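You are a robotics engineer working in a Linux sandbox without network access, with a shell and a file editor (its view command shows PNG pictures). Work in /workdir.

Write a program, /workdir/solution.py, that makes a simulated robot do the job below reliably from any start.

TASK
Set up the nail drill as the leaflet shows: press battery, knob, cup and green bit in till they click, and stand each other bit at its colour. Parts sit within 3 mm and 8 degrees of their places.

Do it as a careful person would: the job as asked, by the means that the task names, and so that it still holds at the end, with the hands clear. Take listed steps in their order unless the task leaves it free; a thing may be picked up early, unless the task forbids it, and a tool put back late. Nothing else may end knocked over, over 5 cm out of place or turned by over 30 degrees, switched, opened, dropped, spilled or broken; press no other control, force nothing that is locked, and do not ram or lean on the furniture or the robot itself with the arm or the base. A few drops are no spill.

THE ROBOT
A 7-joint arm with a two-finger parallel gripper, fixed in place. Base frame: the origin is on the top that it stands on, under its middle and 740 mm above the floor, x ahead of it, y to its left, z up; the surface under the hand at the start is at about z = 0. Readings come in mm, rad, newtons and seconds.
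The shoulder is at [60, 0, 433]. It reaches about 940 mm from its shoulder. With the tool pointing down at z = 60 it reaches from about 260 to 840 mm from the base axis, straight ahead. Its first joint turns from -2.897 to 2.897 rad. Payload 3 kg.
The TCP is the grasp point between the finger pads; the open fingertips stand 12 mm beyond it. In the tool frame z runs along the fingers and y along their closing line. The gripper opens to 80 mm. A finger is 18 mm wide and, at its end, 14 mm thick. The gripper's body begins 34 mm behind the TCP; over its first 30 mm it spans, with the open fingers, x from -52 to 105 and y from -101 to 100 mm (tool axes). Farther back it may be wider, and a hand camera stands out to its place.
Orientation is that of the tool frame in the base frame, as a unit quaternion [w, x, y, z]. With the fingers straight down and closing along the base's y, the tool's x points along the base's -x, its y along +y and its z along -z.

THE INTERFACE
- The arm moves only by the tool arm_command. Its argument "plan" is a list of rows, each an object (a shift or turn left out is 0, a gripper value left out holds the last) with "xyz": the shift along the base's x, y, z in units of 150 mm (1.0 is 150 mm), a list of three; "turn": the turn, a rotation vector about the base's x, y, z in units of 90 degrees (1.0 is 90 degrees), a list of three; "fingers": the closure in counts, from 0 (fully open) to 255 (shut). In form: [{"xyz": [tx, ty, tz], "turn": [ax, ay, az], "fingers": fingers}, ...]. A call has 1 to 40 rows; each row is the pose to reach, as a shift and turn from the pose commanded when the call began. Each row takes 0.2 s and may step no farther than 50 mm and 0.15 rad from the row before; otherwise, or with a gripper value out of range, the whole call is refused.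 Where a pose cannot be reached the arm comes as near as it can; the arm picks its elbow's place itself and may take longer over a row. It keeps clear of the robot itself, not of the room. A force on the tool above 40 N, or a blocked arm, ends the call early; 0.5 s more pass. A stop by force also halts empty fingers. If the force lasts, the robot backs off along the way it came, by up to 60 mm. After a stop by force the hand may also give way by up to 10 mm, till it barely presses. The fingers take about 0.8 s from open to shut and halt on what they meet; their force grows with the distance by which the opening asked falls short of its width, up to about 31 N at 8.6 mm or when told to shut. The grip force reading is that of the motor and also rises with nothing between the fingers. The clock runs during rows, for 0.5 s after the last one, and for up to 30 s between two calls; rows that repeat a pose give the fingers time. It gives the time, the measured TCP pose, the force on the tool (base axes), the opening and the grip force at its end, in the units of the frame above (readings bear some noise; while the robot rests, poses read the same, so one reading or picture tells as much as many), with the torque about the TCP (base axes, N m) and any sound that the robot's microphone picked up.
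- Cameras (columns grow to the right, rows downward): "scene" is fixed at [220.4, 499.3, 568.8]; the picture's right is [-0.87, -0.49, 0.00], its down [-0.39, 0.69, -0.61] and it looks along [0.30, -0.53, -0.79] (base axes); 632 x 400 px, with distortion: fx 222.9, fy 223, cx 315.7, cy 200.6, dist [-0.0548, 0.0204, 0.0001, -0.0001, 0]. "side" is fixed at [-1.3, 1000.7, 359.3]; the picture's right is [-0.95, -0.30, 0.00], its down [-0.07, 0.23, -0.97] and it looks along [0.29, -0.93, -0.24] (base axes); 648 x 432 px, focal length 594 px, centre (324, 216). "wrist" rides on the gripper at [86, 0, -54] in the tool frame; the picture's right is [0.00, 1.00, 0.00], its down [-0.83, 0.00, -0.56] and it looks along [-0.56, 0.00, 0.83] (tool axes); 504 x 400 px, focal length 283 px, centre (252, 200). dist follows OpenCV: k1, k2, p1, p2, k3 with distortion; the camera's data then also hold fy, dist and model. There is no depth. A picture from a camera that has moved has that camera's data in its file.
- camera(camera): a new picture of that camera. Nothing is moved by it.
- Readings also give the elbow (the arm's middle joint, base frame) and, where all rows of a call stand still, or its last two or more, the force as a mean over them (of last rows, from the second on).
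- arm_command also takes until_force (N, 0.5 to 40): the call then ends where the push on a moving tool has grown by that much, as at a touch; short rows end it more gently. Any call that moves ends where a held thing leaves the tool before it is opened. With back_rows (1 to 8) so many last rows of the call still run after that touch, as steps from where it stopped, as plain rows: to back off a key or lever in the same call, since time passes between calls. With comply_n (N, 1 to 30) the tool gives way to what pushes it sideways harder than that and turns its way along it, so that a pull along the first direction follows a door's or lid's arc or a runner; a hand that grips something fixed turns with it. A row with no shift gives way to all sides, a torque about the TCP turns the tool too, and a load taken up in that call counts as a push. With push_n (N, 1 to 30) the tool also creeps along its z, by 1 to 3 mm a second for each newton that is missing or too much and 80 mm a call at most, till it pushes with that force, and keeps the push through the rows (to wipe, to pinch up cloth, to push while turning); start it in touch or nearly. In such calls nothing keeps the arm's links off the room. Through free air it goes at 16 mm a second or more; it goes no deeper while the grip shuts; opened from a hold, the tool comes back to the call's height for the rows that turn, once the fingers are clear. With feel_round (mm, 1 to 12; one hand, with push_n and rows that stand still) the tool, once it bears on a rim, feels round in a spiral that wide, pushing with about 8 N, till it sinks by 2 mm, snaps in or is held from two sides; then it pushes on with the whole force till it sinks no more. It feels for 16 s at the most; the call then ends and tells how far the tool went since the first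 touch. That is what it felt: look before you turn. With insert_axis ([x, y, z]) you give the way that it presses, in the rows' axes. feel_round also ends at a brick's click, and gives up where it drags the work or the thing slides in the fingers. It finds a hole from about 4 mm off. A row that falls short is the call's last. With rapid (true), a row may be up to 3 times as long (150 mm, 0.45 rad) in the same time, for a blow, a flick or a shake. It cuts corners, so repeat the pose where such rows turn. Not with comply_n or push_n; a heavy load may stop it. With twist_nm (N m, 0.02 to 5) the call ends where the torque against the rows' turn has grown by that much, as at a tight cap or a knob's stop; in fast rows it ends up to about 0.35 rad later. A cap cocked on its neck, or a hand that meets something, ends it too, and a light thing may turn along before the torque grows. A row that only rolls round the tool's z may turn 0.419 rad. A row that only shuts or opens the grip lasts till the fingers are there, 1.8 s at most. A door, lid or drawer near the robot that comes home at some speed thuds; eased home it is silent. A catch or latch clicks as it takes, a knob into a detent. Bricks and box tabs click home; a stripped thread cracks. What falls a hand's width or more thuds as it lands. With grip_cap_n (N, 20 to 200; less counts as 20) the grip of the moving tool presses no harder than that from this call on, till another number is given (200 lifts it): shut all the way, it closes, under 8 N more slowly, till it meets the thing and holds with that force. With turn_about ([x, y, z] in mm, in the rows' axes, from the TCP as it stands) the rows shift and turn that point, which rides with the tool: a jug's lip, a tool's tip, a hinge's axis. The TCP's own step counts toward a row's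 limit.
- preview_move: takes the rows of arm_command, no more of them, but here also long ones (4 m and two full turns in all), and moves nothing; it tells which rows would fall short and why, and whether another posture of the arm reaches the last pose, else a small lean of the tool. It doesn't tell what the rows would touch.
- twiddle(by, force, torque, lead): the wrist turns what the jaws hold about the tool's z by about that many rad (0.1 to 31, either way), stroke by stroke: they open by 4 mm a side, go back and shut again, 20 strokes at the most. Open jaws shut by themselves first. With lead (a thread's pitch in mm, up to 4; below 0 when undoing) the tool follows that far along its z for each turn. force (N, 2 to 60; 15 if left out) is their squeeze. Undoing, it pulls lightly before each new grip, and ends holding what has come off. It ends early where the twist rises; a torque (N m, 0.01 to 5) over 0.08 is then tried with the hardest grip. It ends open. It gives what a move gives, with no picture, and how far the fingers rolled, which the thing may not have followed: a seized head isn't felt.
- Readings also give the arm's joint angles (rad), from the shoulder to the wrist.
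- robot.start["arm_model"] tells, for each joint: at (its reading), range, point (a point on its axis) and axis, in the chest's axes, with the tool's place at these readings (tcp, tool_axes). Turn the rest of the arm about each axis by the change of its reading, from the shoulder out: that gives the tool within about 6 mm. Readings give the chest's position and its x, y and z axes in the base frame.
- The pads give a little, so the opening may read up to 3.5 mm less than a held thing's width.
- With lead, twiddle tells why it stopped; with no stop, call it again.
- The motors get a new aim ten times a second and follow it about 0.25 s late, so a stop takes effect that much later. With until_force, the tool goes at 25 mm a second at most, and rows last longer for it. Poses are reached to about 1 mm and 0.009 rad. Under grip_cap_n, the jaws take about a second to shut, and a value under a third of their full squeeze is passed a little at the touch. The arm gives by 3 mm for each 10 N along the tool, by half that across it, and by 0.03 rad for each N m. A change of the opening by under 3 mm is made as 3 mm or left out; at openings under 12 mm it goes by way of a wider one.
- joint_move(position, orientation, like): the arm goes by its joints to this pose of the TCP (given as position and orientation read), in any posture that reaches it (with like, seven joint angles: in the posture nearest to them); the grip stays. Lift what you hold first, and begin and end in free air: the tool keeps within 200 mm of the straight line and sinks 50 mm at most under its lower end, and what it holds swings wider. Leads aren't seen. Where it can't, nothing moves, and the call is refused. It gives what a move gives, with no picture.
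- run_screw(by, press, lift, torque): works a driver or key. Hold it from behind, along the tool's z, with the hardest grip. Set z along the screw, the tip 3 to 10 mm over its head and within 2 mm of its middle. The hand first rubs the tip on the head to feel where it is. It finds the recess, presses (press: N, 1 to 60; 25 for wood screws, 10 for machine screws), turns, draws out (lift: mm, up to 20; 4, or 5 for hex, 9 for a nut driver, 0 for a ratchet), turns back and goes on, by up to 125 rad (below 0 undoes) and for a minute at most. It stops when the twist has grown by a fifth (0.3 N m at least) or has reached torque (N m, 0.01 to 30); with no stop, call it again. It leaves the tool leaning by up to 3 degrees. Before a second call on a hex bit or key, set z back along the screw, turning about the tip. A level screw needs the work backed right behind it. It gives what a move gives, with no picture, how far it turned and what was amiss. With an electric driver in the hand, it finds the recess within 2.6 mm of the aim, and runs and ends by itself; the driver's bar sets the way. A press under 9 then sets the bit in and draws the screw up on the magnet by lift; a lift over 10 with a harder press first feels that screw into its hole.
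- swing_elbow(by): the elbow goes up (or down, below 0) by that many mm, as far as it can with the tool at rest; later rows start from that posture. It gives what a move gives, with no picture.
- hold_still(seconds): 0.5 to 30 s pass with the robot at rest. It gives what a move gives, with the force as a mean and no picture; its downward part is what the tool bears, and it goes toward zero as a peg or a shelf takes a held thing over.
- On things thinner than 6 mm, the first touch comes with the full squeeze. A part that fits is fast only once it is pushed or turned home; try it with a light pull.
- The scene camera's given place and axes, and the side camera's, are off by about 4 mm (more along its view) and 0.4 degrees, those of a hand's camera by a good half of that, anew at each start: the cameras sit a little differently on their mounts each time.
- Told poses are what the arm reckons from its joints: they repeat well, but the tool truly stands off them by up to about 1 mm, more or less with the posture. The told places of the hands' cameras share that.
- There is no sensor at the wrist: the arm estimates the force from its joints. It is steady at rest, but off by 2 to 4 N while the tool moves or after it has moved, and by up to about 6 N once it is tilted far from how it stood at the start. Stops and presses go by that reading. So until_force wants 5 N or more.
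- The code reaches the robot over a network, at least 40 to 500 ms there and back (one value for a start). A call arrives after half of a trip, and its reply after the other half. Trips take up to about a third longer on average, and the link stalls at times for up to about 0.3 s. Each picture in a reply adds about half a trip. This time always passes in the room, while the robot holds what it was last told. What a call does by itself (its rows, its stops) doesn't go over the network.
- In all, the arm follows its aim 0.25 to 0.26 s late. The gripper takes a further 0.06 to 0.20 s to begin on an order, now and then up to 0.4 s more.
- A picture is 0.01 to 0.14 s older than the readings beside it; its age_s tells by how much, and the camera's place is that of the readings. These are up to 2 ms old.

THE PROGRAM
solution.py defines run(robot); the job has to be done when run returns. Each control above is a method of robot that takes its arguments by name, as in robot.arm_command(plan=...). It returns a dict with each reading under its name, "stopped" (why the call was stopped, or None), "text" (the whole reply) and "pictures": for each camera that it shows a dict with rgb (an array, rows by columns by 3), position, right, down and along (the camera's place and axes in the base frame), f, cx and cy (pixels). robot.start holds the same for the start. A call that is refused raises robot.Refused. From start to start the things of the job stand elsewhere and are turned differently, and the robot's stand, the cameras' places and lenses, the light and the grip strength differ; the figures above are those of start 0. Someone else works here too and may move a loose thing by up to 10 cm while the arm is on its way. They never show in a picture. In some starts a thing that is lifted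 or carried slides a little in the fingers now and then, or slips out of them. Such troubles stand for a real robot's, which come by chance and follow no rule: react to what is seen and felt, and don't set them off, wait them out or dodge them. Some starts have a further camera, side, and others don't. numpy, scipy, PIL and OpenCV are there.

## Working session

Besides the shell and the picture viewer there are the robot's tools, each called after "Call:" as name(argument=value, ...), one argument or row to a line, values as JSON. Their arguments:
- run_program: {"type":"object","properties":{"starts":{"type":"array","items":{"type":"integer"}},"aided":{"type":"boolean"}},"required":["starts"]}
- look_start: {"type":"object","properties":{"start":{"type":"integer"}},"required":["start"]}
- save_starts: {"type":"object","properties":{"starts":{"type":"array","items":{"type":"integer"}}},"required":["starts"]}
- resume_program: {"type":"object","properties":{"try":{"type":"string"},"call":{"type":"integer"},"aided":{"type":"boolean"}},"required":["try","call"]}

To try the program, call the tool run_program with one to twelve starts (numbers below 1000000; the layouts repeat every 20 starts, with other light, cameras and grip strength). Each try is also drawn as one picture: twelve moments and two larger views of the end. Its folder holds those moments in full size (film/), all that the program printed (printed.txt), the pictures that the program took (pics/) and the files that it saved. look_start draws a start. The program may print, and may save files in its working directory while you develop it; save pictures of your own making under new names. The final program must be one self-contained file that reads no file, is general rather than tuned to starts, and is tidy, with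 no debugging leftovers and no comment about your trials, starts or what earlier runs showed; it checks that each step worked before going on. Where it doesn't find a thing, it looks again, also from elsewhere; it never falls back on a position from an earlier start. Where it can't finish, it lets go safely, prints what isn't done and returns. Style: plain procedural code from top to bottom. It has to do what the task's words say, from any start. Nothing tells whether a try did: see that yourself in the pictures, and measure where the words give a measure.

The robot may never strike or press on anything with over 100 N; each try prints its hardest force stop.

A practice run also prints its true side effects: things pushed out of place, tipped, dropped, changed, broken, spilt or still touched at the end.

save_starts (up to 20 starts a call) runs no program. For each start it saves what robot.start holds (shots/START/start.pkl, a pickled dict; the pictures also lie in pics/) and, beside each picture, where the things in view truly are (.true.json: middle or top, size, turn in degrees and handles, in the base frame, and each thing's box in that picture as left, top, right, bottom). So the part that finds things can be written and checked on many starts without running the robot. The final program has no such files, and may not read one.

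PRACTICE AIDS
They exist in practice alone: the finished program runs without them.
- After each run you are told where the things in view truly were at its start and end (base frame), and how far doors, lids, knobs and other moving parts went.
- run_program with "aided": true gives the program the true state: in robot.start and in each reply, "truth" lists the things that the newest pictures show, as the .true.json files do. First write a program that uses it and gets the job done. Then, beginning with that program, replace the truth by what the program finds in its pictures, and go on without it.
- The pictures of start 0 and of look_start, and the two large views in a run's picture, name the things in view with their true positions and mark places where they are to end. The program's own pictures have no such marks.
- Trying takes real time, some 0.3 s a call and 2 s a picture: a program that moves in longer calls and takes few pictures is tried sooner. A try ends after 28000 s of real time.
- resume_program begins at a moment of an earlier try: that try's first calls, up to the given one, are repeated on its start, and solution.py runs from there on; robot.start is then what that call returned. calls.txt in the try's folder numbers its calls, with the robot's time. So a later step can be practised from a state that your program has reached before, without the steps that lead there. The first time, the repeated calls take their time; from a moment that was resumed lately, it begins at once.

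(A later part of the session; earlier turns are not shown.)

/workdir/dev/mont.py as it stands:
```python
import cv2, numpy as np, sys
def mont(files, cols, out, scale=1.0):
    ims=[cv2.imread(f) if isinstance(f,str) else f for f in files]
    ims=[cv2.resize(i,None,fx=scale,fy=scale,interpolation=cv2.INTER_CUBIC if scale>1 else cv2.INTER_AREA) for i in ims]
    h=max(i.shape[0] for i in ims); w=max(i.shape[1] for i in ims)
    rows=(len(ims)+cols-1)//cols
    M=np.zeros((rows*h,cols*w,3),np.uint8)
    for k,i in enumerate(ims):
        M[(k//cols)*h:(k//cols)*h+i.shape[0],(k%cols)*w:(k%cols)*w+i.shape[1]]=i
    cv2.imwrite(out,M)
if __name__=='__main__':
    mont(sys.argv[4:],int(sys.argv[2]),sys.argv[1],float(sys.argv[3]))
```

View /workdir/out/a.png

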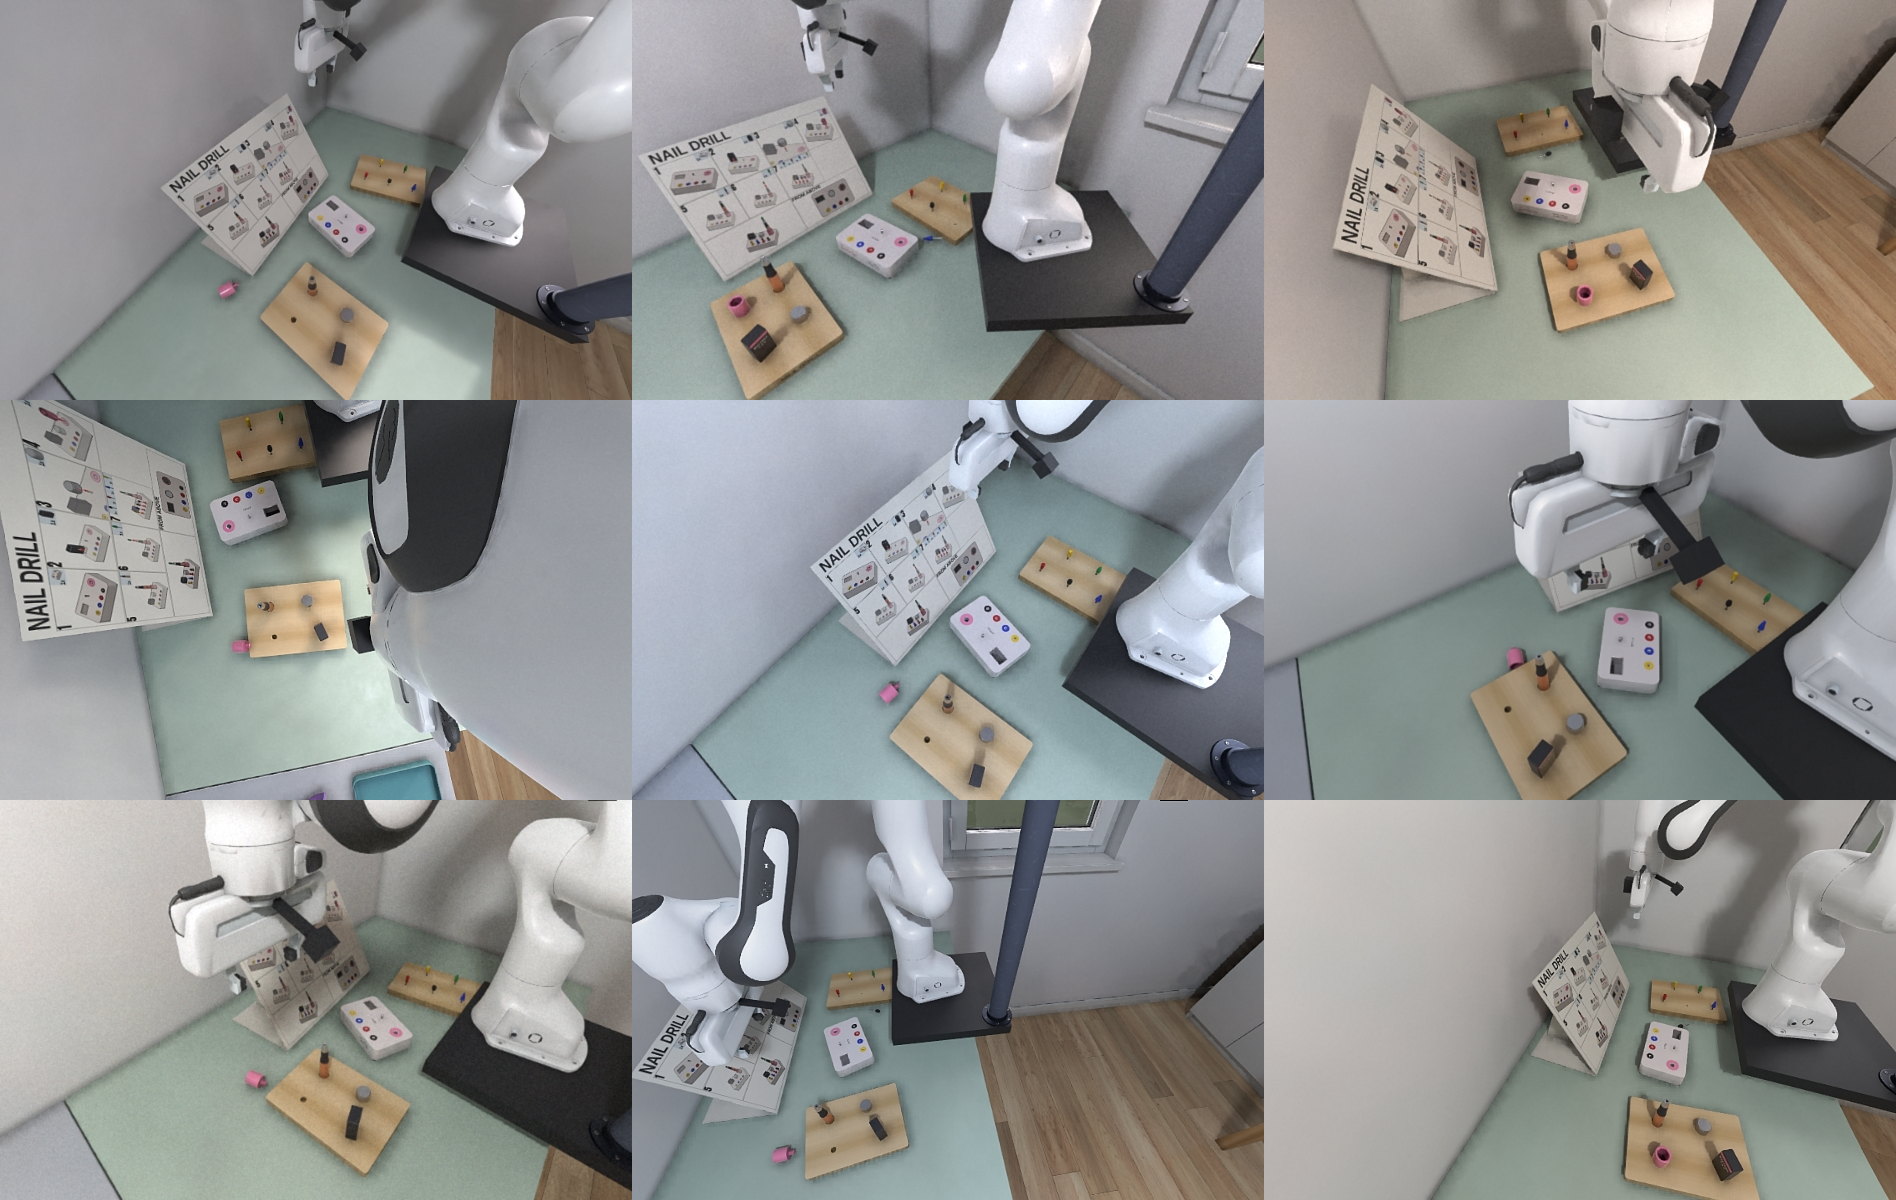

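View /workdir/out/b.png

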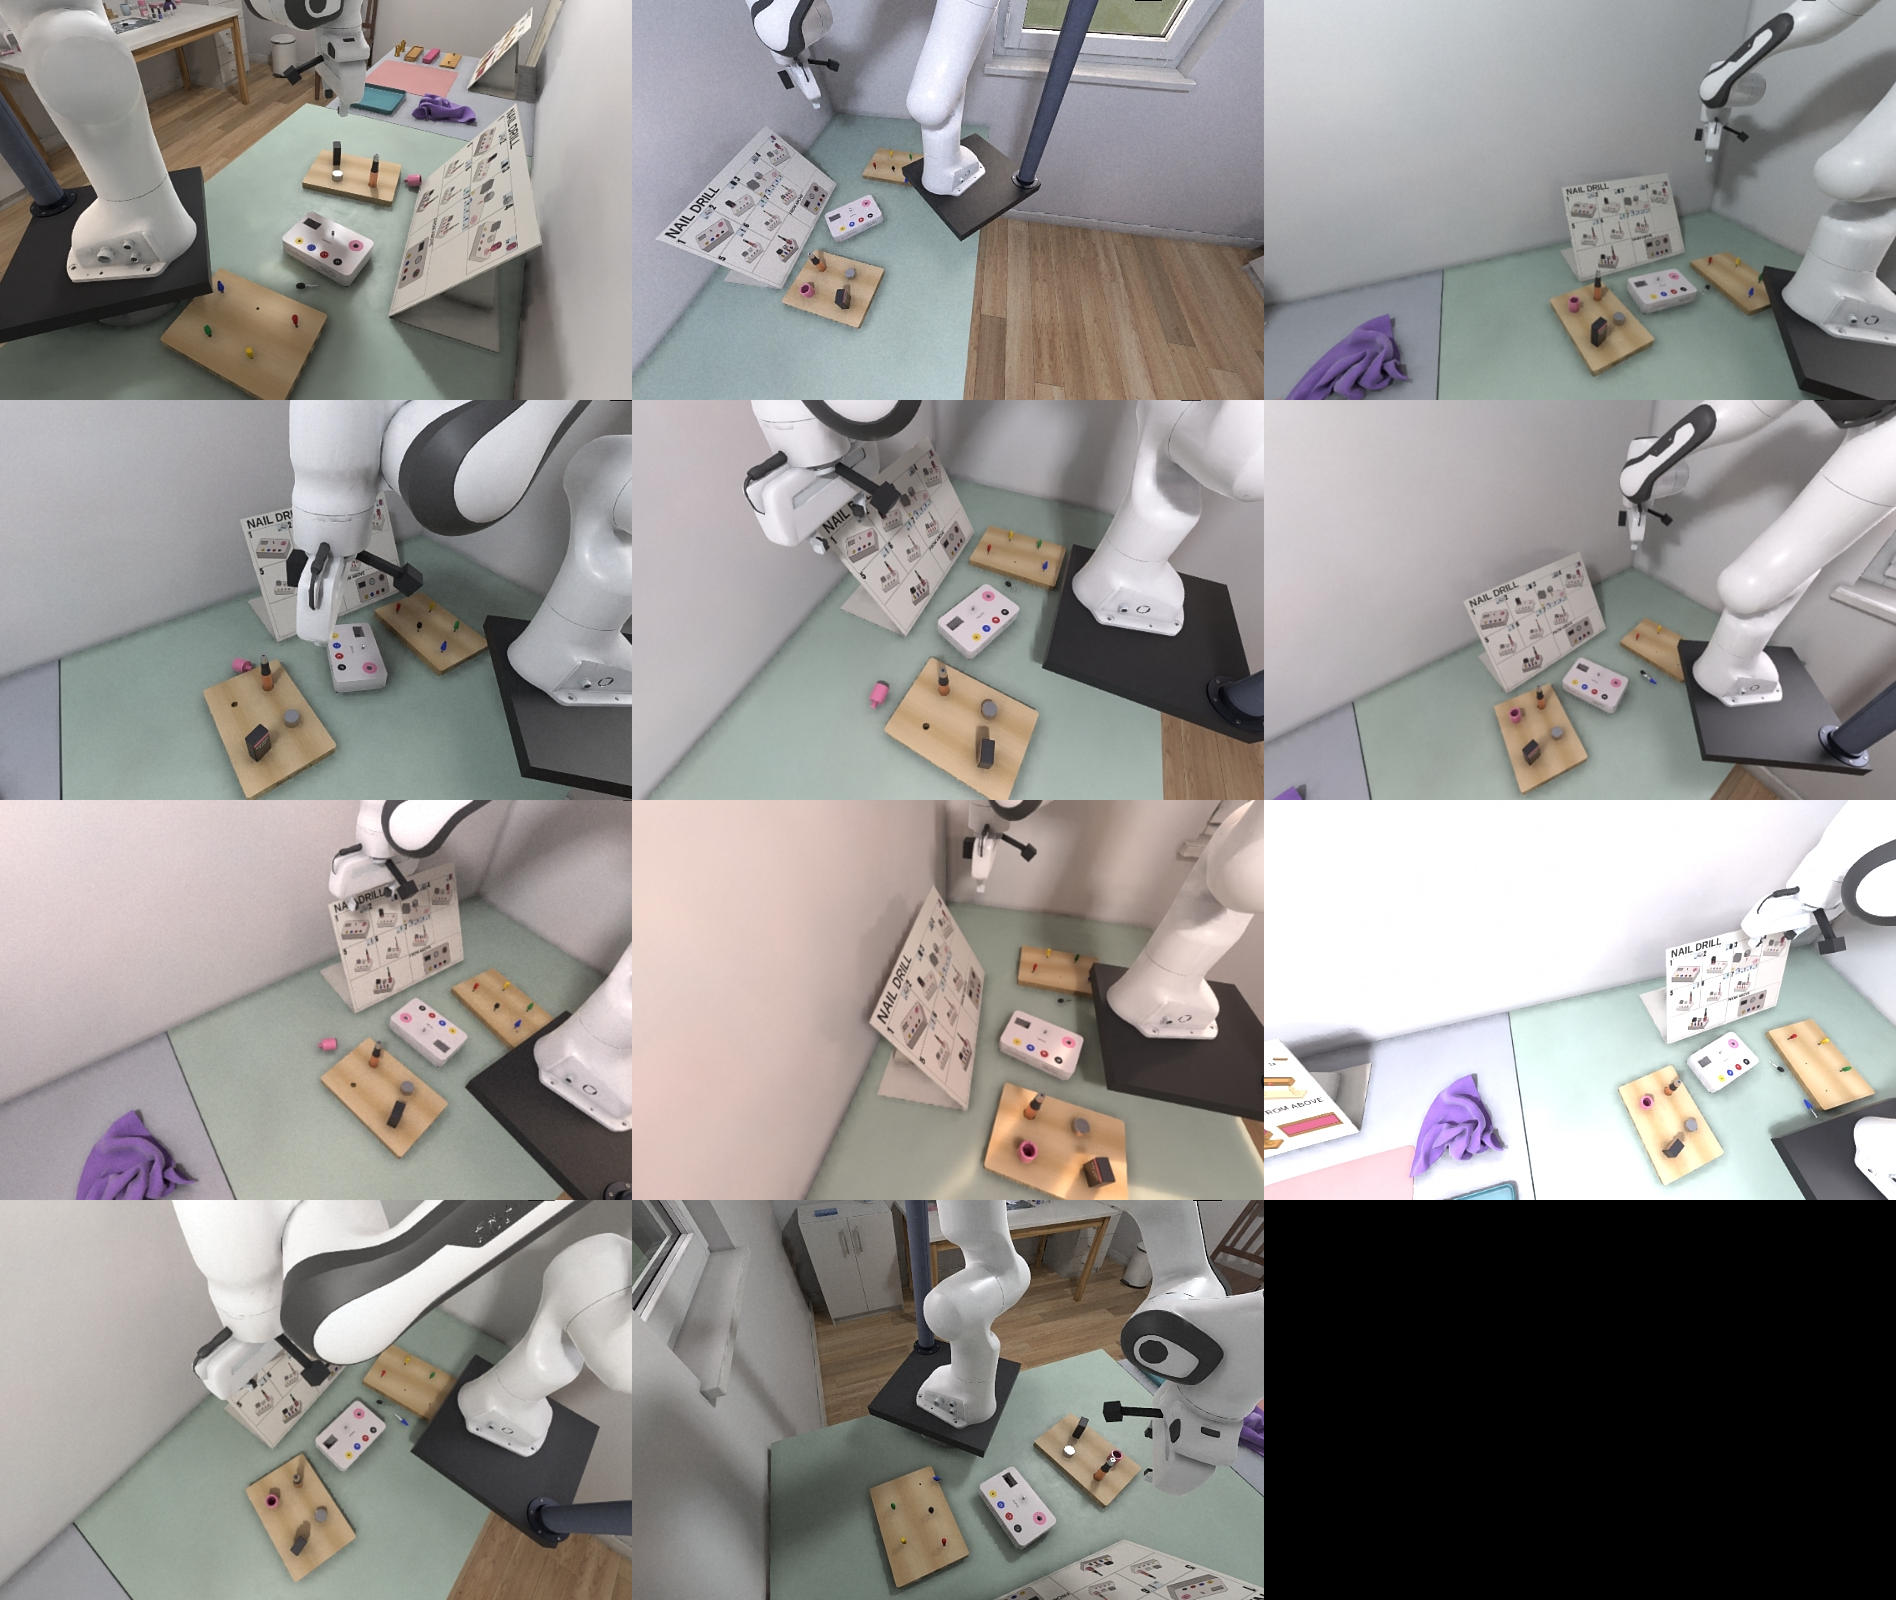

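```bash
cd /workdir; python3 - <<'E'
import json,pickle
for s in range(20):
    T={}
    for cam in ['scene','side','wrist']:
        d=json.load(open(f'shots/{s}/pics/000_{cam}.true.json'))
        for t in d['things']:
            T[(t['name'],tuple(t['centre']))]=t
    st=pickle.load(open(f'shots/{s}/start.pkl','rb'))
    print(s, st['position'], st['orientation'], st['joint angles'], list(st['pictures']), [ (c,p['f'],p['rgb'].shape) for c,p in st['pictures'].items()])
    for t in sorted(T.values(),key=lambda t:t['size'][2]):
        if 'bit' in t['name'] or 'board' in t['name'] or t['name'] not in ['nail drill dock','drill handpiece','drill battery pack','speed knob','handpiece cup','nail drill leaflet']:
            print('   ',t['name'][-12:],t['centre'],t['size'],t['yaw'],t['tilt'],t['foot_top_z'])
E
python3 dev/mont.py out/a.png 3 1 $(for i in 0 1 2 3 4 5 6 7 8 9 10 11; do echo shots/$i/pics/000_side.png; done)
```

```text
0 [511.2, -44.1, 327.3] [0.0, 0.0, 1.0, 0.0] [0.276, -0.136, -0.375, 2.512, -0.073, 0.757, -0.044] ['scene', 'wrist', 'side'] [('scene', 222.9, (400, 632, 3)), ('wrist', 282.9, (400, 504, 3)), ('side', 593.5, (432, 648, 3))]
     parts board [263.0, -95.0, 10.0] [170.0, 240.0, 20.0] -80.0 0 [0.0, 20.0]
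    olishing bit [257.0, -56.0, 27.0] [13.0, 13.0, 44.0] 100.0 0 [5.0, 49.0]
    olishing bit [310.0, -129.0, 28.0] [10.0, 10.0, 46.0] 100.0 3 [5.0, 51.0]
    olishing bit [334.0, -42.0, 29.0] [10.0, 10.0, 47.0] 100.0 3 [5.0, 52.0]
    olishing bit [178.0, -70.0, 29.0] [12.0, 12.0, 48.0] 100.0 0 [5.0, 53.0]
    olishing bit [226.0, -143.0, 30.0] [10.0, 10.0, 49.0] 100.0 0 [5.0, 54.0]
1 [459.4, -260.6, 341.1] [0.0, 0.001, 1.0, 0.0] [-0.576, -0.086, -0.002, 2.423, 0.0, 0.805, -0.576] ['scene', 'wrist', 'side'] [('scene', 321.4, (400, 632, 3)), ('wrist', 282.9, (400, 504, 3)), ('side', 593.5, (432, 648, 3))]
     parts board [214.0, -191.0, 10.0] [170.0, 240.0, 20.0] -133.0 0 [0.0, 20.0]
    olishing bit [242.0, -162.0, 27.0] [13.0, 13.0, 44.0] 47.0 0 [5.0, 49.0]
    olishing bit [216.0, -249.0, 28.0] [10.0, 10.0, 46.0] 47.0 3 [5.0, 51.0]
    olishing bit [299.0, -216.0, 29.0] [10.0, 10.0, 47.0] 47.0 3 [5.0, 52.0]
    olishing bit [240.0, -72.0, 7.0] [12.0, 12.0, 48.0] 84.0 101 [-5.0, 18.0]
    olishing bit [154.0, -189.0, 30.0] [10.0, 10.0, 49.0] 47.0 0 [5.0, 54.0]
2 [245.8, 418.2, 328.4] [0.0, 0.0, 1.0, 0.0] [1.091, -0.119, 0.063, 2.498, 0.01, 0.761, 1.145] ['scene', 'wrist', 'side'] [('scene', 288.8, (400, 632, 3)), ('wrist', 282.9, (400, 504, 3)), ('side', 581.4, (432, 648, 3))]
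     parts board [263.0, 428.0, 10.0] [170.0, 240.0, 20.0] -93.0 0 [0.0, 20.0]
    olishing bit [285.0, 23.0, 5.0] [13.0, 13.0, 44.0] -87.0 82 [-6.0, 15.0]
    olishing bit [314.0, -135.0, 28.0] [10.0, 10.0, 46.0] 91.0 3 [5.0, 51.0]
    olishing bit [351.0, -53.0, 29.0] [10.0, 10.0, 47.0] 91.0 3 [5.0, 52.0]
    olishing bit [192.0, -57.0, 29.0] [12.0, 12.0, 48.0] 91.0 0 [5.0, 53.0]
    olishing bit [229.0, -136.0, 30.0] [10.0, 10.0, 49.0] 91.0 0 [5.0, 54.0]
3 [137.1, 530.2, 274.3] [0.0, 0.0, 1.0, 0.0] [1.419, 0.194, 0.007, 2.267, -0.002, 0.682, 1.428] ['scene', 'wrist', 'side'] [('scene', 222.9, (400, 632, 3)), ('wrist', 282.9, (400, 504, 3)), ('side', 593.5, (432, 648, 3))]
     parts board [275.0, 502.0, 10.0] [170.0, 240.0, 20.0] -96.0 0 [0.0, 20.0]
    olishing bit [250.0, 69.0, 27.0] [13.0, 13.0, 44.0] 90.0 0 [5.0, 49.0]
    olishing bit [290.0, -12.0, 28.0] [10.0, 10.0, 46.0] 90.0 3 [5.0, 51.0]
    olishing bit [329.0, 69.0, 29.0] [10.0, 10.0, 47.0] 90.0 3 [5.0, 52.0]
    olishing bit [170.0, 69.0, 29.0] [12.0, 12.0, 48.0] 90.0 0 [5.0, 53.0]
    olishing bit [205.0, -11.0, 30.0] [10.0, 10.0, 49.0] 90.0 0 [5.0, 54.0]
4 [453.6, 72.5, 336.1] [-0.001, -0.001, 1.0, 0.0] [0.161, -0.304, 0.023, 2.669, 0.01, 0.777, 0.173] ['scene', 'wrist', 'side'] [('scene', 324.5, (400, 632, 3)), ('wrist', 282.9, (400, 504, 3)), ('side', 593.5, (432, 648, 3))]
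     parts board [253.0, -85.0, 10.0] [170.0, 240.0, 20.0] -89.0 0 [0.0, 20.0]
    olishing bit [253.0, -45.0, 27.0] [13.0, 13.0, 44.0] 91.0 0 [5.0, 49.0]
    olishing bit [294.0, -126.0, 28.0] [10.0, 10.0, 46.0] 90.0 3 [5.0, 51.0]
    olishing bit [331.0, -45.0, 29.0] [10.0, 10.0, 47.0] 91.0 3 [5.0, 52.0]
    olishing bit [173.0, -46.0, 29.0] [12.0, 12.0, 48.0] 91.0 0 [5.0, 53.0]
    olishing bit [208.0, -126.0, 30.0] [10.0, 10.0, 49.0] 91.0 0 [5.0, 54.0]
5 [255.0, 315.3, 339.6] [0.0, -0.001, 1.0, 0.0] [0.97, -0.408, 0.049, 2.752, 0.026, 0.798, 0.995] ['scene', 'wrist', 'side'] [('scene', 338.8, (400, 632, 3)), ('wrist', 282.9, (400, 504, 3)), ('side', 593.5, (432, 648, 3))]
     parts board [280.0, 418.0, 10.0] [170.0, 240.0, 20.0] -90.0 0 [0.0, 20.0]
    olishing bit [273.0, -37.0, 27.0] [13.0, 13.0, 44.0] 95.0 0 [5.0, 49.0]
    olishing bit [320.0, -114.0, 28.0] [10.0, 10.0, 46.0] 95.0 3 [5.0, 51.0]
    olishing bit [352.0, -30.0, 29.0] [10.0, 10.0, 47.0] 95.0 3 [5.0, 52.0]
    olishing bit [194.0, -44.0, 29.0] [12.0, 12.0, 48.0] 95.0 0 [5.0, 53.0]
    olishing bit [235.0, -120.0, 30.0] [10.0, 10.0, 49.0] 95.0 0 [5.0, 54.0]
6 [324.4, 429.7, 345.1] [0.0, -0.002, 1.0, 0.0] [0.998, -0.016, 0.021, 2.327, 0.0, 0.833, 1.016] ['scene', 'wrist', 'side'] [('scene', 313.1, (400, 632, 3)), ('wrist', 282.9, (400, 504, 3)), ('side', 593.5, (432, 648, 3))]
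     parts board [251.0, 352.0, 10.0] [170.0, 240.0, 20.0] -88.0 0 [0.0, 20.0]
    olishing bit [258.0, -100.0, 27.0] [13.0, 13.0, 44.0] 100.0 0 [5.0, 49.0]
    olishing bit [312.0, -173.0, 28.0] [10.0, 10.0, 46.0] 100.0 3 [5.0, 51.0]
    olishing bit [336.0, -87.0, 29.0] [10.0, 10.0, 47.0] 100.0 3 [5.0, 52.0]
    olishing bit [179.0, -114.0, 29.0] [12.0, 12.0, 48.0] 100.0 0 [5.0, 53.0]
    olishing bit [228.0, -187.0, 30.0] [10.0, 10.0, 49.0] 100.0 0 [5.0, 54.0]
7 [416.9, 279.3, 270.9] [0.0, 0.0, 1.0, 0.0] [0.66, -0.003, 0.003, 2.55, 0.0, 0.597, 0.663] ['scene', 'wrist', 'side'] [('scene', 270.5, (400, 632, 3)), ('wrist', 282.9, (400, 504, 3)), ('side', 566.3, (432, 648, 3))]
     parts board [251.0, 412.0, 10.0] [170.0, 240.0, 20.0] -79.0 0 [0.0, 20.0]
    olishing bit [221.0, 21.0, 5.0] [13.0, 13.0, 44.0] -120.0 82 [-6.0, 15.0]
    olishing bit [313.0, -132.0, 28.0] [10.0, 10.0, 46.0] 92.0 3 [5.0, 51.0]
    olishing bit [348.0, -49.0, 29.0] [10.0, 10.0, 47.0] 92.0 3 [5.0, 52.0]
    olishing bit [189.0, -56.0, 29.0] [12.0, 12.0, 48.0] 92.0 0 [5.0, 53.0]
    olishing bit [228.0, -134.0, 30.0] [10.0, 10.0, 49.0] 92.0 0 [5.0, 54.0]
8 [471.7, -112.8, 300.4] [0.0, 0.0, 1.0, 0.0] [0.438, -0.19, -0.724, 2.613, -0.201, 0.681, -0.12] ['scene', 'wrist', 'side'] [('scene', 251.3, (400, 632, 3)), ('wrist', 282.9, (400, 504, 3)), ('side', 593.5, (432, 648, 3))]
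     parts board [266.0, -97.0, 10.0] [170.0, 240.0, 20.0] -85.0 0 [0.0, 20.0]
    olishing bit [268.0, 27.0, 4.0] [13.0, 13.0, 44.0] 139.0 82 [-8.0, 17.0]
    olishing bit [310.0, -135.0, 28.0] [10.0, 10.0, 46.0] 95.0 3 [5.0, 51.0]
    olishing bit [341.0, -51.0, 29.0] [10.0, 10.0, 47.0] 95.0 3 [5.0, 52.0]
    olishing bit [183.0, -64.0, 29.0] [12.0, 12.0, 48.0] 95.0 0 [5.0, 53.0]
    olishing bit [224.0, -141.0, 30.0] [10.0, 10.0, 49.0] 95.0 0 [5.0, 54.0]
9 [461.5, 148.6, 254.2] [0.0, 0.0, 1.0, 0.0] [0.333, -0.024, 0.021, 2.635, 0.002, 0.531, 0.354] ['scene', 'wrist', 'side'] [('scene', 335.5, (400, 632, 3)), ('wrist', 282.9, (400, 504, 3)), ('side', 593.5, (432, 648, 3))]
     parts board [536.0, 183.0, 10.0] [170.0, 240.0, 20.0] -126.0 0 [0.0, 20.0]
    olishing bit [317.0, -120.0, 5.0] [13.0, 13.0, 44.0] -102.0 82 [-6.0, 15.0]
    olishing bit [190.0, -239.0, 28.0] [10.0, 10.0, 46.0] 47.0 3 [5.0, 51.0]
    olishing bit [274.0, -205.0, 29.0] [10.0, 10.0, 47.0] 47.0 3 [5.0, 52.0]
    olishing bit [157.0, -98.0, 29.0] [12.0, 12.0, 48.0] 47.0 0 [5.0, 53.0]
    olishing bit [128.0, -180.0, 30.0] [10.0, 10.0, 49.0] 47.0 0 [5.0, 54.0]
10 [315.6, -306.6, 352.0] [0.0, 0.0, 1.0, 0.0] [-0.874, -0.339, -0.002, 2.655, 0.0, 0.826, -0.876] ['scene', 'wrist', 'side'] [('scene', 253.7, (400, 632, 3)), ('wrist', 282.9, (400, 504, 3)), ('side', 593.5, (432, 648, 3))]
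     parts board [119.0, -235.0, 10.0] [170.0, 240.0, 20.0] -139.0 0 [0.0, 20.0]
    olishing bit [149.0, -209.0, 27.0] [13.0, 13.0, 44.0] 41.0 0 [5.0, 49.0]
    olishing bit [115.0, -292.0, 28.0] [10.0, 10.0, 46.0] 41.0 3 [5.0, 51.0]
    olishing bit [201.0, -268.0, 29.0] [10.0, 10.0, 47.0] 41.0 3 [5.0, 52.0]
    olishing bit [141.0, -129.0, 21.0] [12.0, 12.0, 48.0] 89.0 30 [-4.0, 46.0]
11 [333.4, -352.4, 355.8] [0.0, 0.0, 1.0, 0.0] [-0.892, -0.201, -0.019, 2.506, -0.005, 0.836, -0.906] ['scene', 'wrist', 'side'] [('scene', 272.2, (400, 632, 3)), ('wrist', 282.9, (400, 504, 3)), ('side', 593.5, (432, 648, 3))]
     parts board [196.0, -167.0, 10.0] [170.0, 240.0, 20.0] -139.0 0 [0.0, 20.0]
    olishing bit [288.0, -88.0, 5.0] [13.0, 13.0, 44.0] -26.0 82 [-6.0, 15.0]
    olishing bit [192.0, -224.0, 28.0] [10.0, 10.0, 46.0] 41.0 3 [5.0, 51.0]
    olishing bit [279.0, -199.0, 29.0] [10.0, 10.0, 47.0] 41.0 3 [5.0, 52.0]
    olishing bit [173.0, -80.0, 29.0] [12.0, 12.0, 48.0] 41.0 0 [5.0, 53.0]
    olishing bit [136.0, -160.0, 30.0] [10.0, 10.0, 49.0] 41.0 0 [5.0, 54.0]
12 [458.6, 159.0, 289.2] [0.0, 0.0, 1.0, 0.0] [0.33, -0.112, 0.051, 2.618, 0.01, 0.635, 0.374] ['scene', 'wrist', 'side'] [('scene', 327.8, (400, 632, 3)), ('wrist', 282.9, (400, 504, 3)), ('side', 593.5, (432, 648, 3))]
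     parts board [574.0, 172.0, 10.0] [170.0, 240.0, 20.0] -136.0 0 [0.0, 20.0]
    olishing bit [285.0, -134.0, 27.0] [13.0, 13.0, 44.0] 42.0 0 [5.0, 49.0]
    olishing bit [252.0, -218.0, 28.0] [10.0, 10.0, 46.0] 42.0 3 [5.0, 51.0]
    olishing bit [338.0, -193.0, 29.0] [10.0, 10.0, 47.0] 42.0 3 [5.0, 52.0]
    olishing bit [232.0, -75.0, 29.0] [12.0, 12.0, 48.0] 42.0 0 [5.0, 53.0]
    olishing bit [196.0, -154.0, 30.0] [10.0, 10.0, 49.0] 42.0 0 [5.0, 54.0]
13 [506.1, 240.1, 306.8] [0.0, 0.0, 1.0, 0.0] [0.475, 0.056, 0.019, 2.353, -0.002, 0.733, 0.494] ['scene', 'wrist', 'side'] [('scene', 281.6, (400, 632, 3)), ('wrist', 282.9, (400, 504, 3)), ('side', 593.5, (432, 648, 3))]
     parts board [252.0, 353.0, 10.0] [170.0, 240.0, 20.0] -96.0 0 [0.0, 20.0]
    olishing bit [257.0, -18.0, 5.0] [13.0, 13.0, 44.0] 69.0 82 [-6.0, 15.0]
    olishing bit [312.0, -178.0, 28.0] [10.0, 10.0, 46.0] 88.0 3 [5.0, 51.0]
    olishing bit [353.0, -98.0, 29.0] [10.0, 10.0, 47.0] 88.0 3 [5.0, 52.0]
    olishing bit [194.0, -94.0, 29.0] [12.0, 12.0, 48.0] 88.0 0 [5.0, 53.0]
    olishing bit [227.0, -175.0, 30.0] [10.0, 10.0, 49.0] 88.0 0 [5.0, 54.0]
14 [308.9, -326.2, 340.2] [0.0, 0.0, 1.0, 0.0] [-0.92, -0.279, 0.002, 2.634, 0.0, 0.789, -0.92] ['scene', 'wrist', 'side'] [('scene', 279.1, (400, 632, 3)), ('wrist', 282.9, (400, 504, 3)), ('side', 593.5, (432, 648, 3))]
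     parts board [178.0, -178.0, 10.0] [170.0, 240.0, 20.0] -127.0 0 [0.0, 20.0]
    olishing bit [241.0, -59.0, 5.0] [13.0, 13.0, 44.0] 57.0 82 [-6.0, 15.0]
    olishing bit [186.0, -235.0, 28.0] [10.0, 10.0, 46.0] 53.0 3 [5.0, 51.0]
    olishing bit [265.0, -193.0, 29.0] [10.0, 10.0, 47.0] 53.0 3 [5.0, 52.0]
    olishing bit [231.0, -42.0, 7.0] [12.0, 12.0, 48.0] -126.0 101 [-5.0, 18.0]
15 [513.9, 222.2, 330.7] [0.0, 0.0, 1.0, 0.0] [0.45, 0.01, 0.005, 2.339, 0.0, 0.792, 0.454] ['scene', 'wrist', 'side'] [('scene', 337.8, (400, 632, 3)), ('wrist', 282.9, (400, 504, 3)), ('side', 593.5, (432, 648, 3))]
     parts board [249.0, 348.0, 10.0] [170.0, 240.0, 20.0] -80.0 0 [0.0, 20.0]
    olishing bit [268.0, -57.0, 27.0] [13.0, 13.0, 44.0] 86.0 0 [5.0, 49.0]
    olishing bit [302.0, -140.0, 28.0] [10.0, 10.0, 46.0] 86.0 3 [5.0, 51.0]
    olishing bit [347.0, -62.0, 29.0] [10.0, 10.0, 47.0] 86.0 3 [5.0, 52.0]
    olishing bit [199.0, -55.0, 30.0] [12.0, 12.0, 48.0] -9.0 0 [6.0, 54.0]
    olishing bit [217.0, -133.0, 30.0] [10.0, 10.0, 49.0] 86.0 0 [5.0, 54.0]
16 [462.5, -163.5, 276.7] [-0.001, 0.001, 1.0, 0.0] [-0.372, -0.066, -0.014, 2.608, -0.002, 0.602, -0.384] ['scene', 'wrist', 'side'] [('scene', 275.0, (400, 632, 3)), ('wrist', 282.9, (400, 504, 3)), ('side', 568.9, (432, 648, 3))]
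     parts board [208.0, -185.0, 10.0] [170.0, 240.0, 20.0] -92.0 0 [0.0, 20.0]
    olishing bit [195.0, -68.0, 5.0] [13.0, 13.0, 44.0] 115.0 82 [-6.0, 15.0]
    olishing bit [247.0, -227.0, 28.0] [10.0, 10.0, 46.0] 88.0 3 [5.0, 51.0]
    olishing bit [288.0, -147.0, 29.0] [10.0, 10.0, 47.0] 88.0 3 [5.0, 52.0]
    olishing bit [129.0, -143.0, 29.0] [12.0, 12.0, 48.0] 88.0 0 [5.0, 53.0]
    olishing bit [162.0, -224.0, 30.0] [10.0, 10.0, 49.0] 88.0 0 [5.0, 54.0]
17 [505.9, 144.9, 348.0] [0.0, -0.001, 1.0, 0.0] [0.257, -0.122, 0.058, 2.443, 0.009, 0.82, 0.307] ['scene', 'wrist', 'side'] [('scene', 257.8, (400, 632, 3)), ('wrist', 282.9, (400, 504, 3)), ('side', 591.1, (432, 648, 3))]
    olishing bit [299.0, 36.0, 5.0] [13.0, 13.0, 44.0] -69.0 82 [-6.0, 15.0]
    olishing bit [320.0, -123.0, 28.0] [10.0, 10.0, 46.0] 90.0 3 [5.0, 51.0]
    olishing bit [359.0, -42.0, 29.0] [10.0, 10.0, 47.0] 90.0 3 [5.0, 52.0]
    olishing bit [173.0, 23.0, 7.0] [12.0, 12.0, 48.0] 78.0 101 [-5.0, 18.0]
    olishing bit [235.0, -122.0, 30.0] [10.0, 10.0, 49.0] 90.0 0 [5.0, 54.0]
18 [429.4, 354.8, 353.7] [0.0, -0.001, 1.0, 0.0] [0.759, -0.009, 0.007, 2.293, 0.0, 0.859, 0.763] ['scene', 'wrist', 'side'] [('scene', 270.0, (400, 632, 3)), ('wrist', 282.9, (400, 504, 3)), ('side', 593.5, (432, 648, 3))]
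     parts board [272.0, 495.0, 10.0] [170.0, 240.0, 20.0] -108.0 0 [0.0, 20.0]
    olishing bit [274.0, 113.0, 5.0] [13.0, 13.0, 44.0] 114.0 82 [-6.0, 15.0]
    olishing bit [294.0, -33.0, 28.0] [10.0, 10.0, 46.0] 94.0 3 [5.0, 51.0]
    olishing bit [326.0, 51.0, 29.0] [10.0, 10.0, 47.0] 95.0 3 [5.0, 52.0]
    olishing bit [206.0, 125.0, 7.0] [12.0, 12.0, 48.0] -90.0 101 [-5.0, 18.0]
    olishing bit [208.0, -39.0, 30.0] [10.0, 10.0, 49.0] 95.0 0 [5.0, 54.0]
19 [436.8, -126.3, 292.4] [0.0, 0.0, 1.0, 0.0] [-0.318, -0.209, -0.005, 2.714, -0.002, 0.637, -0.321] ['scene', 'wrist', 'side'] [('scene', 293.1, (400, 632, 3)), ('wrist', 282.9, (400, 504, 3)), ('side', 593.5, (432, 648, 3))]
     parts board [401.0, 24.0, 10.0] [170.0, 240.0, 20.0] -118.0 0 [0.0, 20.0]
    olishing bit [79.0, -295.0, 27.0] [13.0, 13.0, 44.0] 48.0 0 [5.0, 49.0]
    olishing bit [54.0, -382.0, 28.0] [10.0, 10.0, 46.0] 48.0 3 [5.0, 51.0]
    olishing bit [137.0, -348.0, 29.0] [10.0, 10.0, 47.0] 48.0 3 [5.0, 52.0]
    olishing bit [54.0, -209.0, 21.0] [12.0, 12.0, 48.0] 168.0 30 [-3.0, 46.0]
    olishing bit [-8.0, -324.0, 30.0] [10.0, 10.0, 49.0] 48.0 0 [5.0, 54.0]
```

View /workdir/out/a.png

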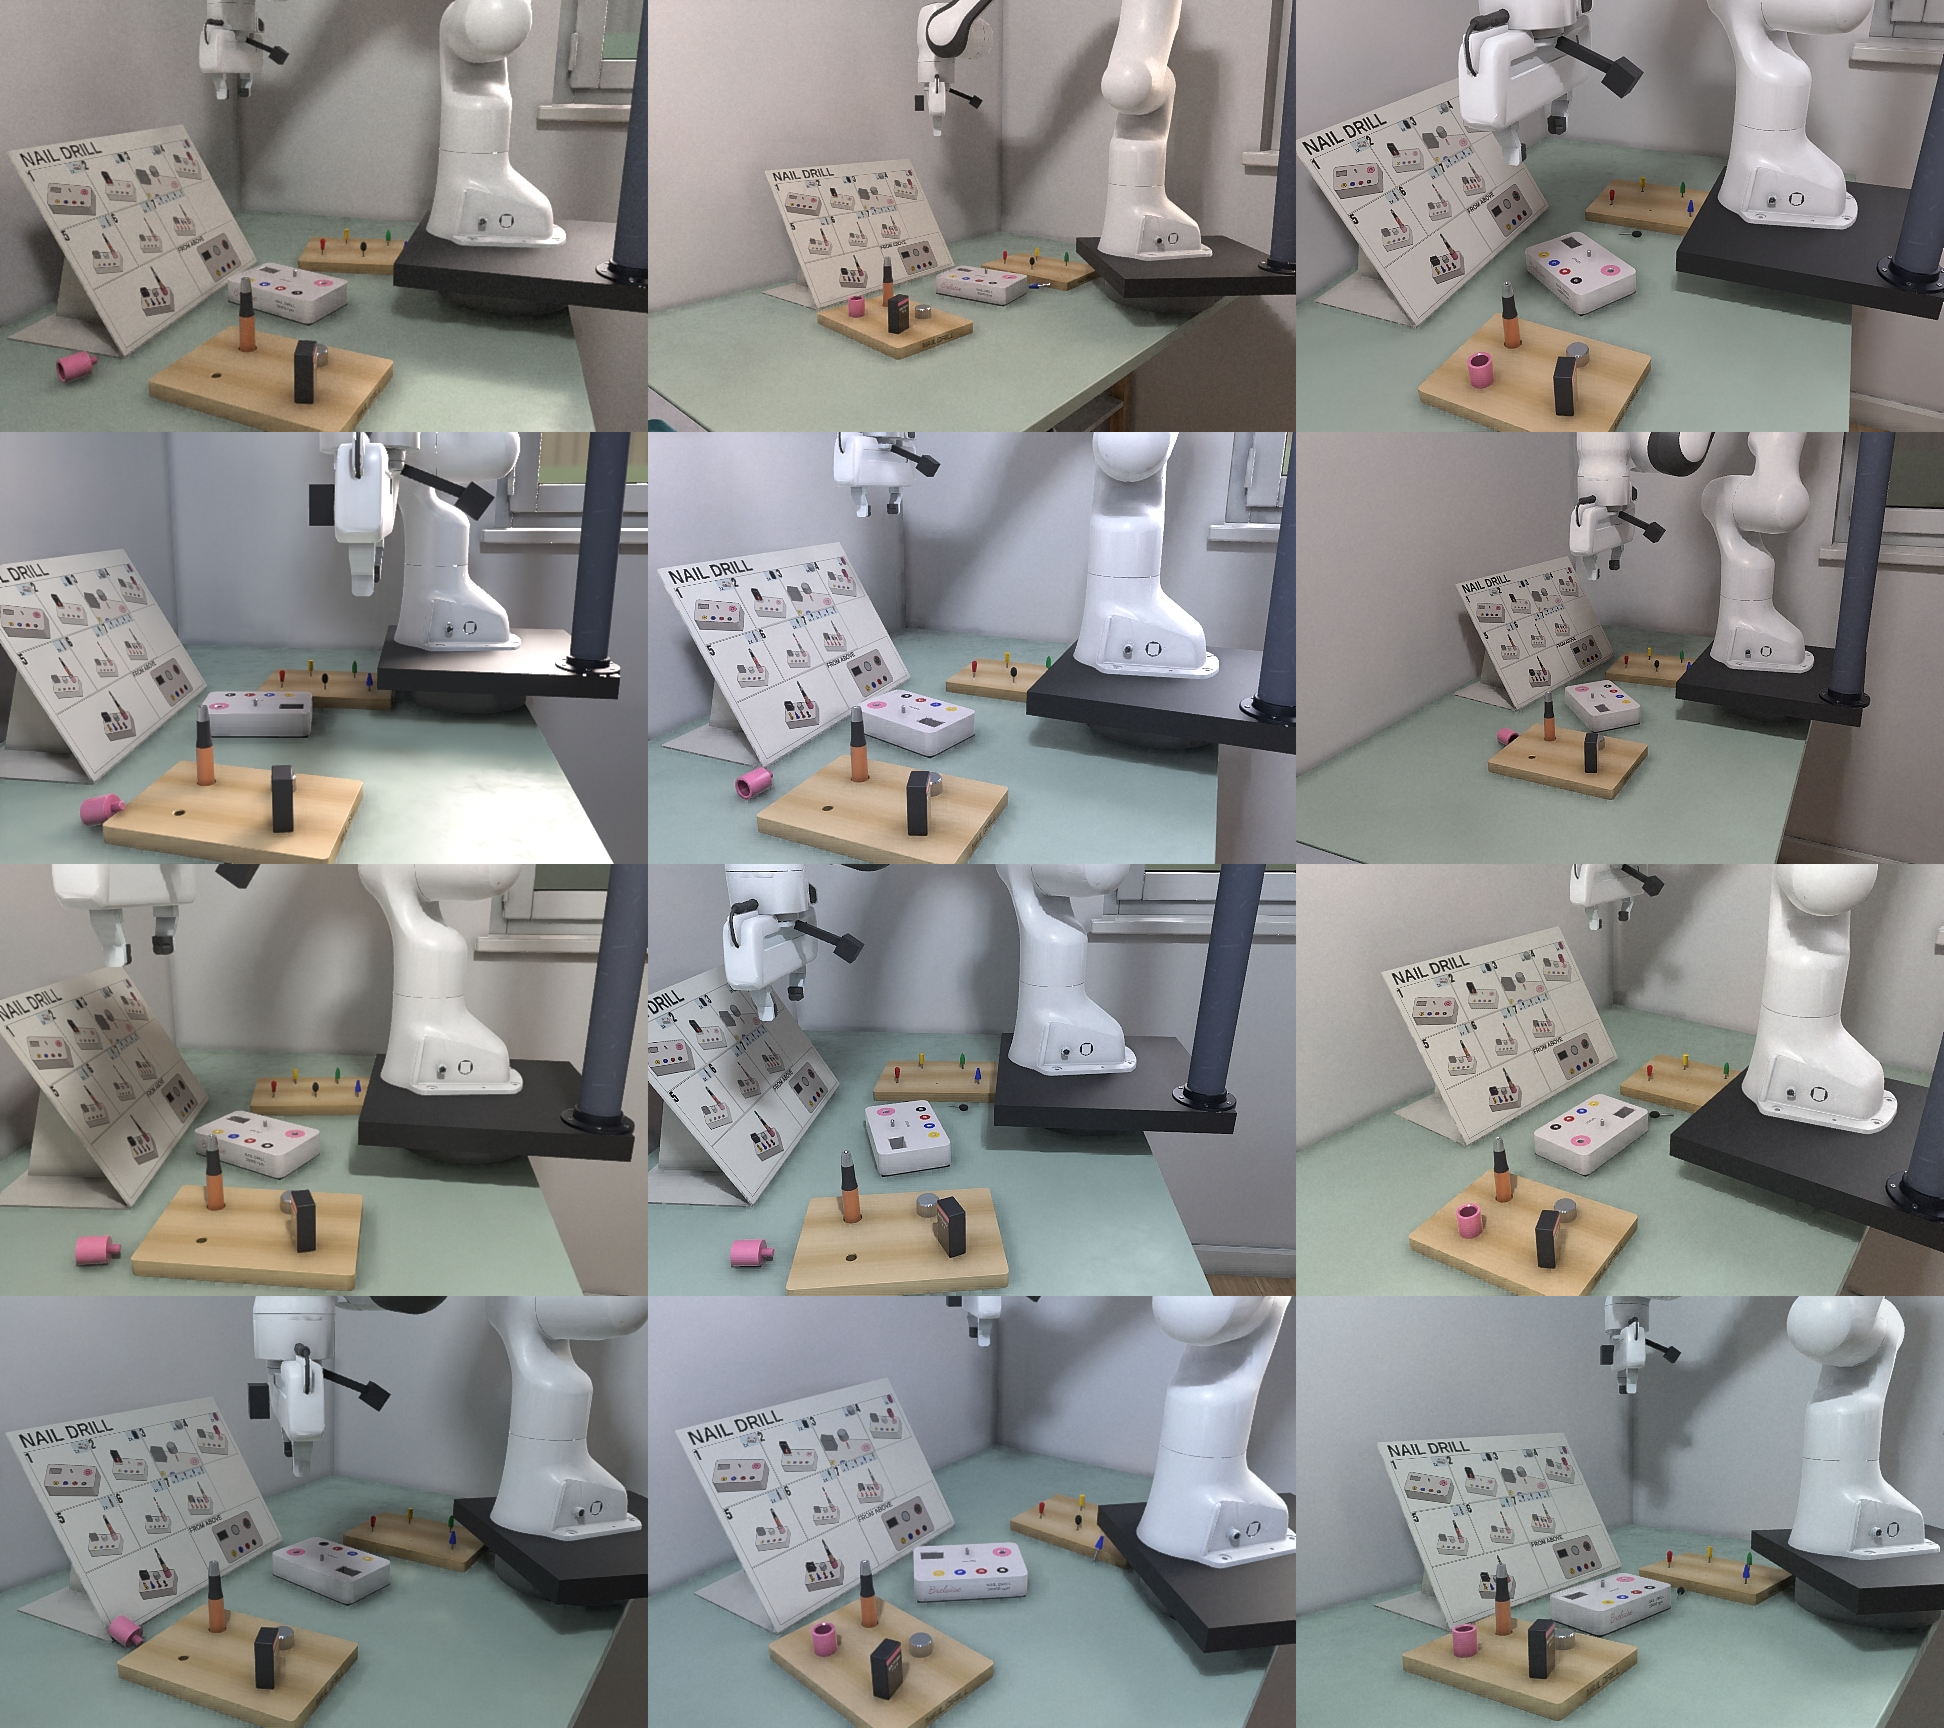

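```bash
cd /workdir; cat > dev/base.py <<'E'
import numpy as np, pickle, time
from scipy.spatial.transform import Rotation as Rot
CAM_T=np.array([86.,0,-54]); CAM_R=np.array([[0,1,0],[-0.8275,0,-0.5614],[-0.5614,0,0.8275]]).T
def unit(v):
    v=np.asarray(v,float); return v/np.linalg.norm(v)
def qmat(q): return Rot.from_quat([q[1],q[2],q[3],q[0]]).as_matrix()
def matq(R):
    q=Rot.from_matrix(R).as_quat(); return [float(q[3]),float(q[0]),float(q[1]),float(q[2])]
S={}
def init(robot):
    S['robot']=robot; S['r']=robot.start; S['n']=0
def pose(): return np.array(S['r']['position'],float), qmat(S['r']['orientation'])
def rows_to(p,R,step=45,ang=0.14,fingers=None):
    p0,R0=pose(); d=np.asarray(p,float)-p0; w=Rot.from_matrix(R@R0.T).as_rotvec()
    n=int(max(1,np.ceil(np.linalg.norm(d)/step),np.ceil(np.linalg.norm(w)/ang)))
    rows=[{'xyz':list(d*k/n/150),'turn':list(w*k/n/(np.pi/2))} for k in range(1,n+1)]
    if fingers is not None:
        for r in rows: r['fingers']=fingers
    return rows
def cmd(rows,**kw):
    t=time.time()
    r=S['robot'].arm_command(plan=rows,**kw); S['r']=r
    return r
def go(p,R,**kw):
    ex={k:kw.pop(k) for k in ['until_force','grip_cap_n'] if k in kw}
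    r=cmd(rows_to(p,R,**kw),**ex)
    p1,R1=pose()
    print('go',np.round(p,1),'err',np.round(p1-p,1),round(float(np.linalg.norm(Rot.from_matrix(R1@R.T).as_rotvec())),4),r['stopped'],r['joint angles'],list(r.get('pictures',{})))
    return r
def frame(z,x):
    z=unit(z); x=np.asarray(x,float); x=unit(x-z*(x@z)); return np.array([x,np.cross(z,x),z]).T
def look(cam,target,down):
    a=unit(np.asarray(target,float)-cam); d=np.asarray(down,float); d=unit(d-a*(d@a)); r=np.cross(d,a)
    R=np.array([r,d,a]).T@CAM_R.T
    return np.asarray(cam,float)-R@CAM_T,R
def snap(name,cam='wrist'):
    r=S['robot'].camera(camera=cam)
    pickle.dump(r,open(f'{name}.pkl','wb'))
    return r
E
cat dev/base.py > solution.py; cat >> solution.py <<'E'
def run(robot):
    init(robot)
    print(robot.start['truth'])
    print([a for a in dir(robot) if not a.startswith('_')])
    D=frame([0,0,-1],[-1,0,0])
    r=go([400,100,340],D); print(r['text']); print(r.keys())
    n=unit([-0.8,0,0.6])
    k=0
    for z,x in [(190,575),(110,520)]:
      for y in [320,200,80]:
        t=np.array([x,y,z]); 
        p,R=look(t+unit([-0.62,0,0.78])*200,t,[1,0,0])
        go(p,R); r=snap(f'leaf{k}'); k+=1
    print(r['text']); print(r.keys())
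    go([400,100,340],D)
    for name,t,h in [('dock',[327,165,40],170),('dock2',[327,165,40],250),('b1',[250,410,20],280),('b2',[263,-95,20],260)]:
        t=np.array(t,float)
        u=unit([t[0],t[1],0])
        p,R=look(t+[0,0,h]-u*h*0.1,t,u)
        go([p[0],p[1],300],R)
        go(p,R); snap(name)
        go([p[0],p[1],300],R)
E
```

```text
(no output)
```

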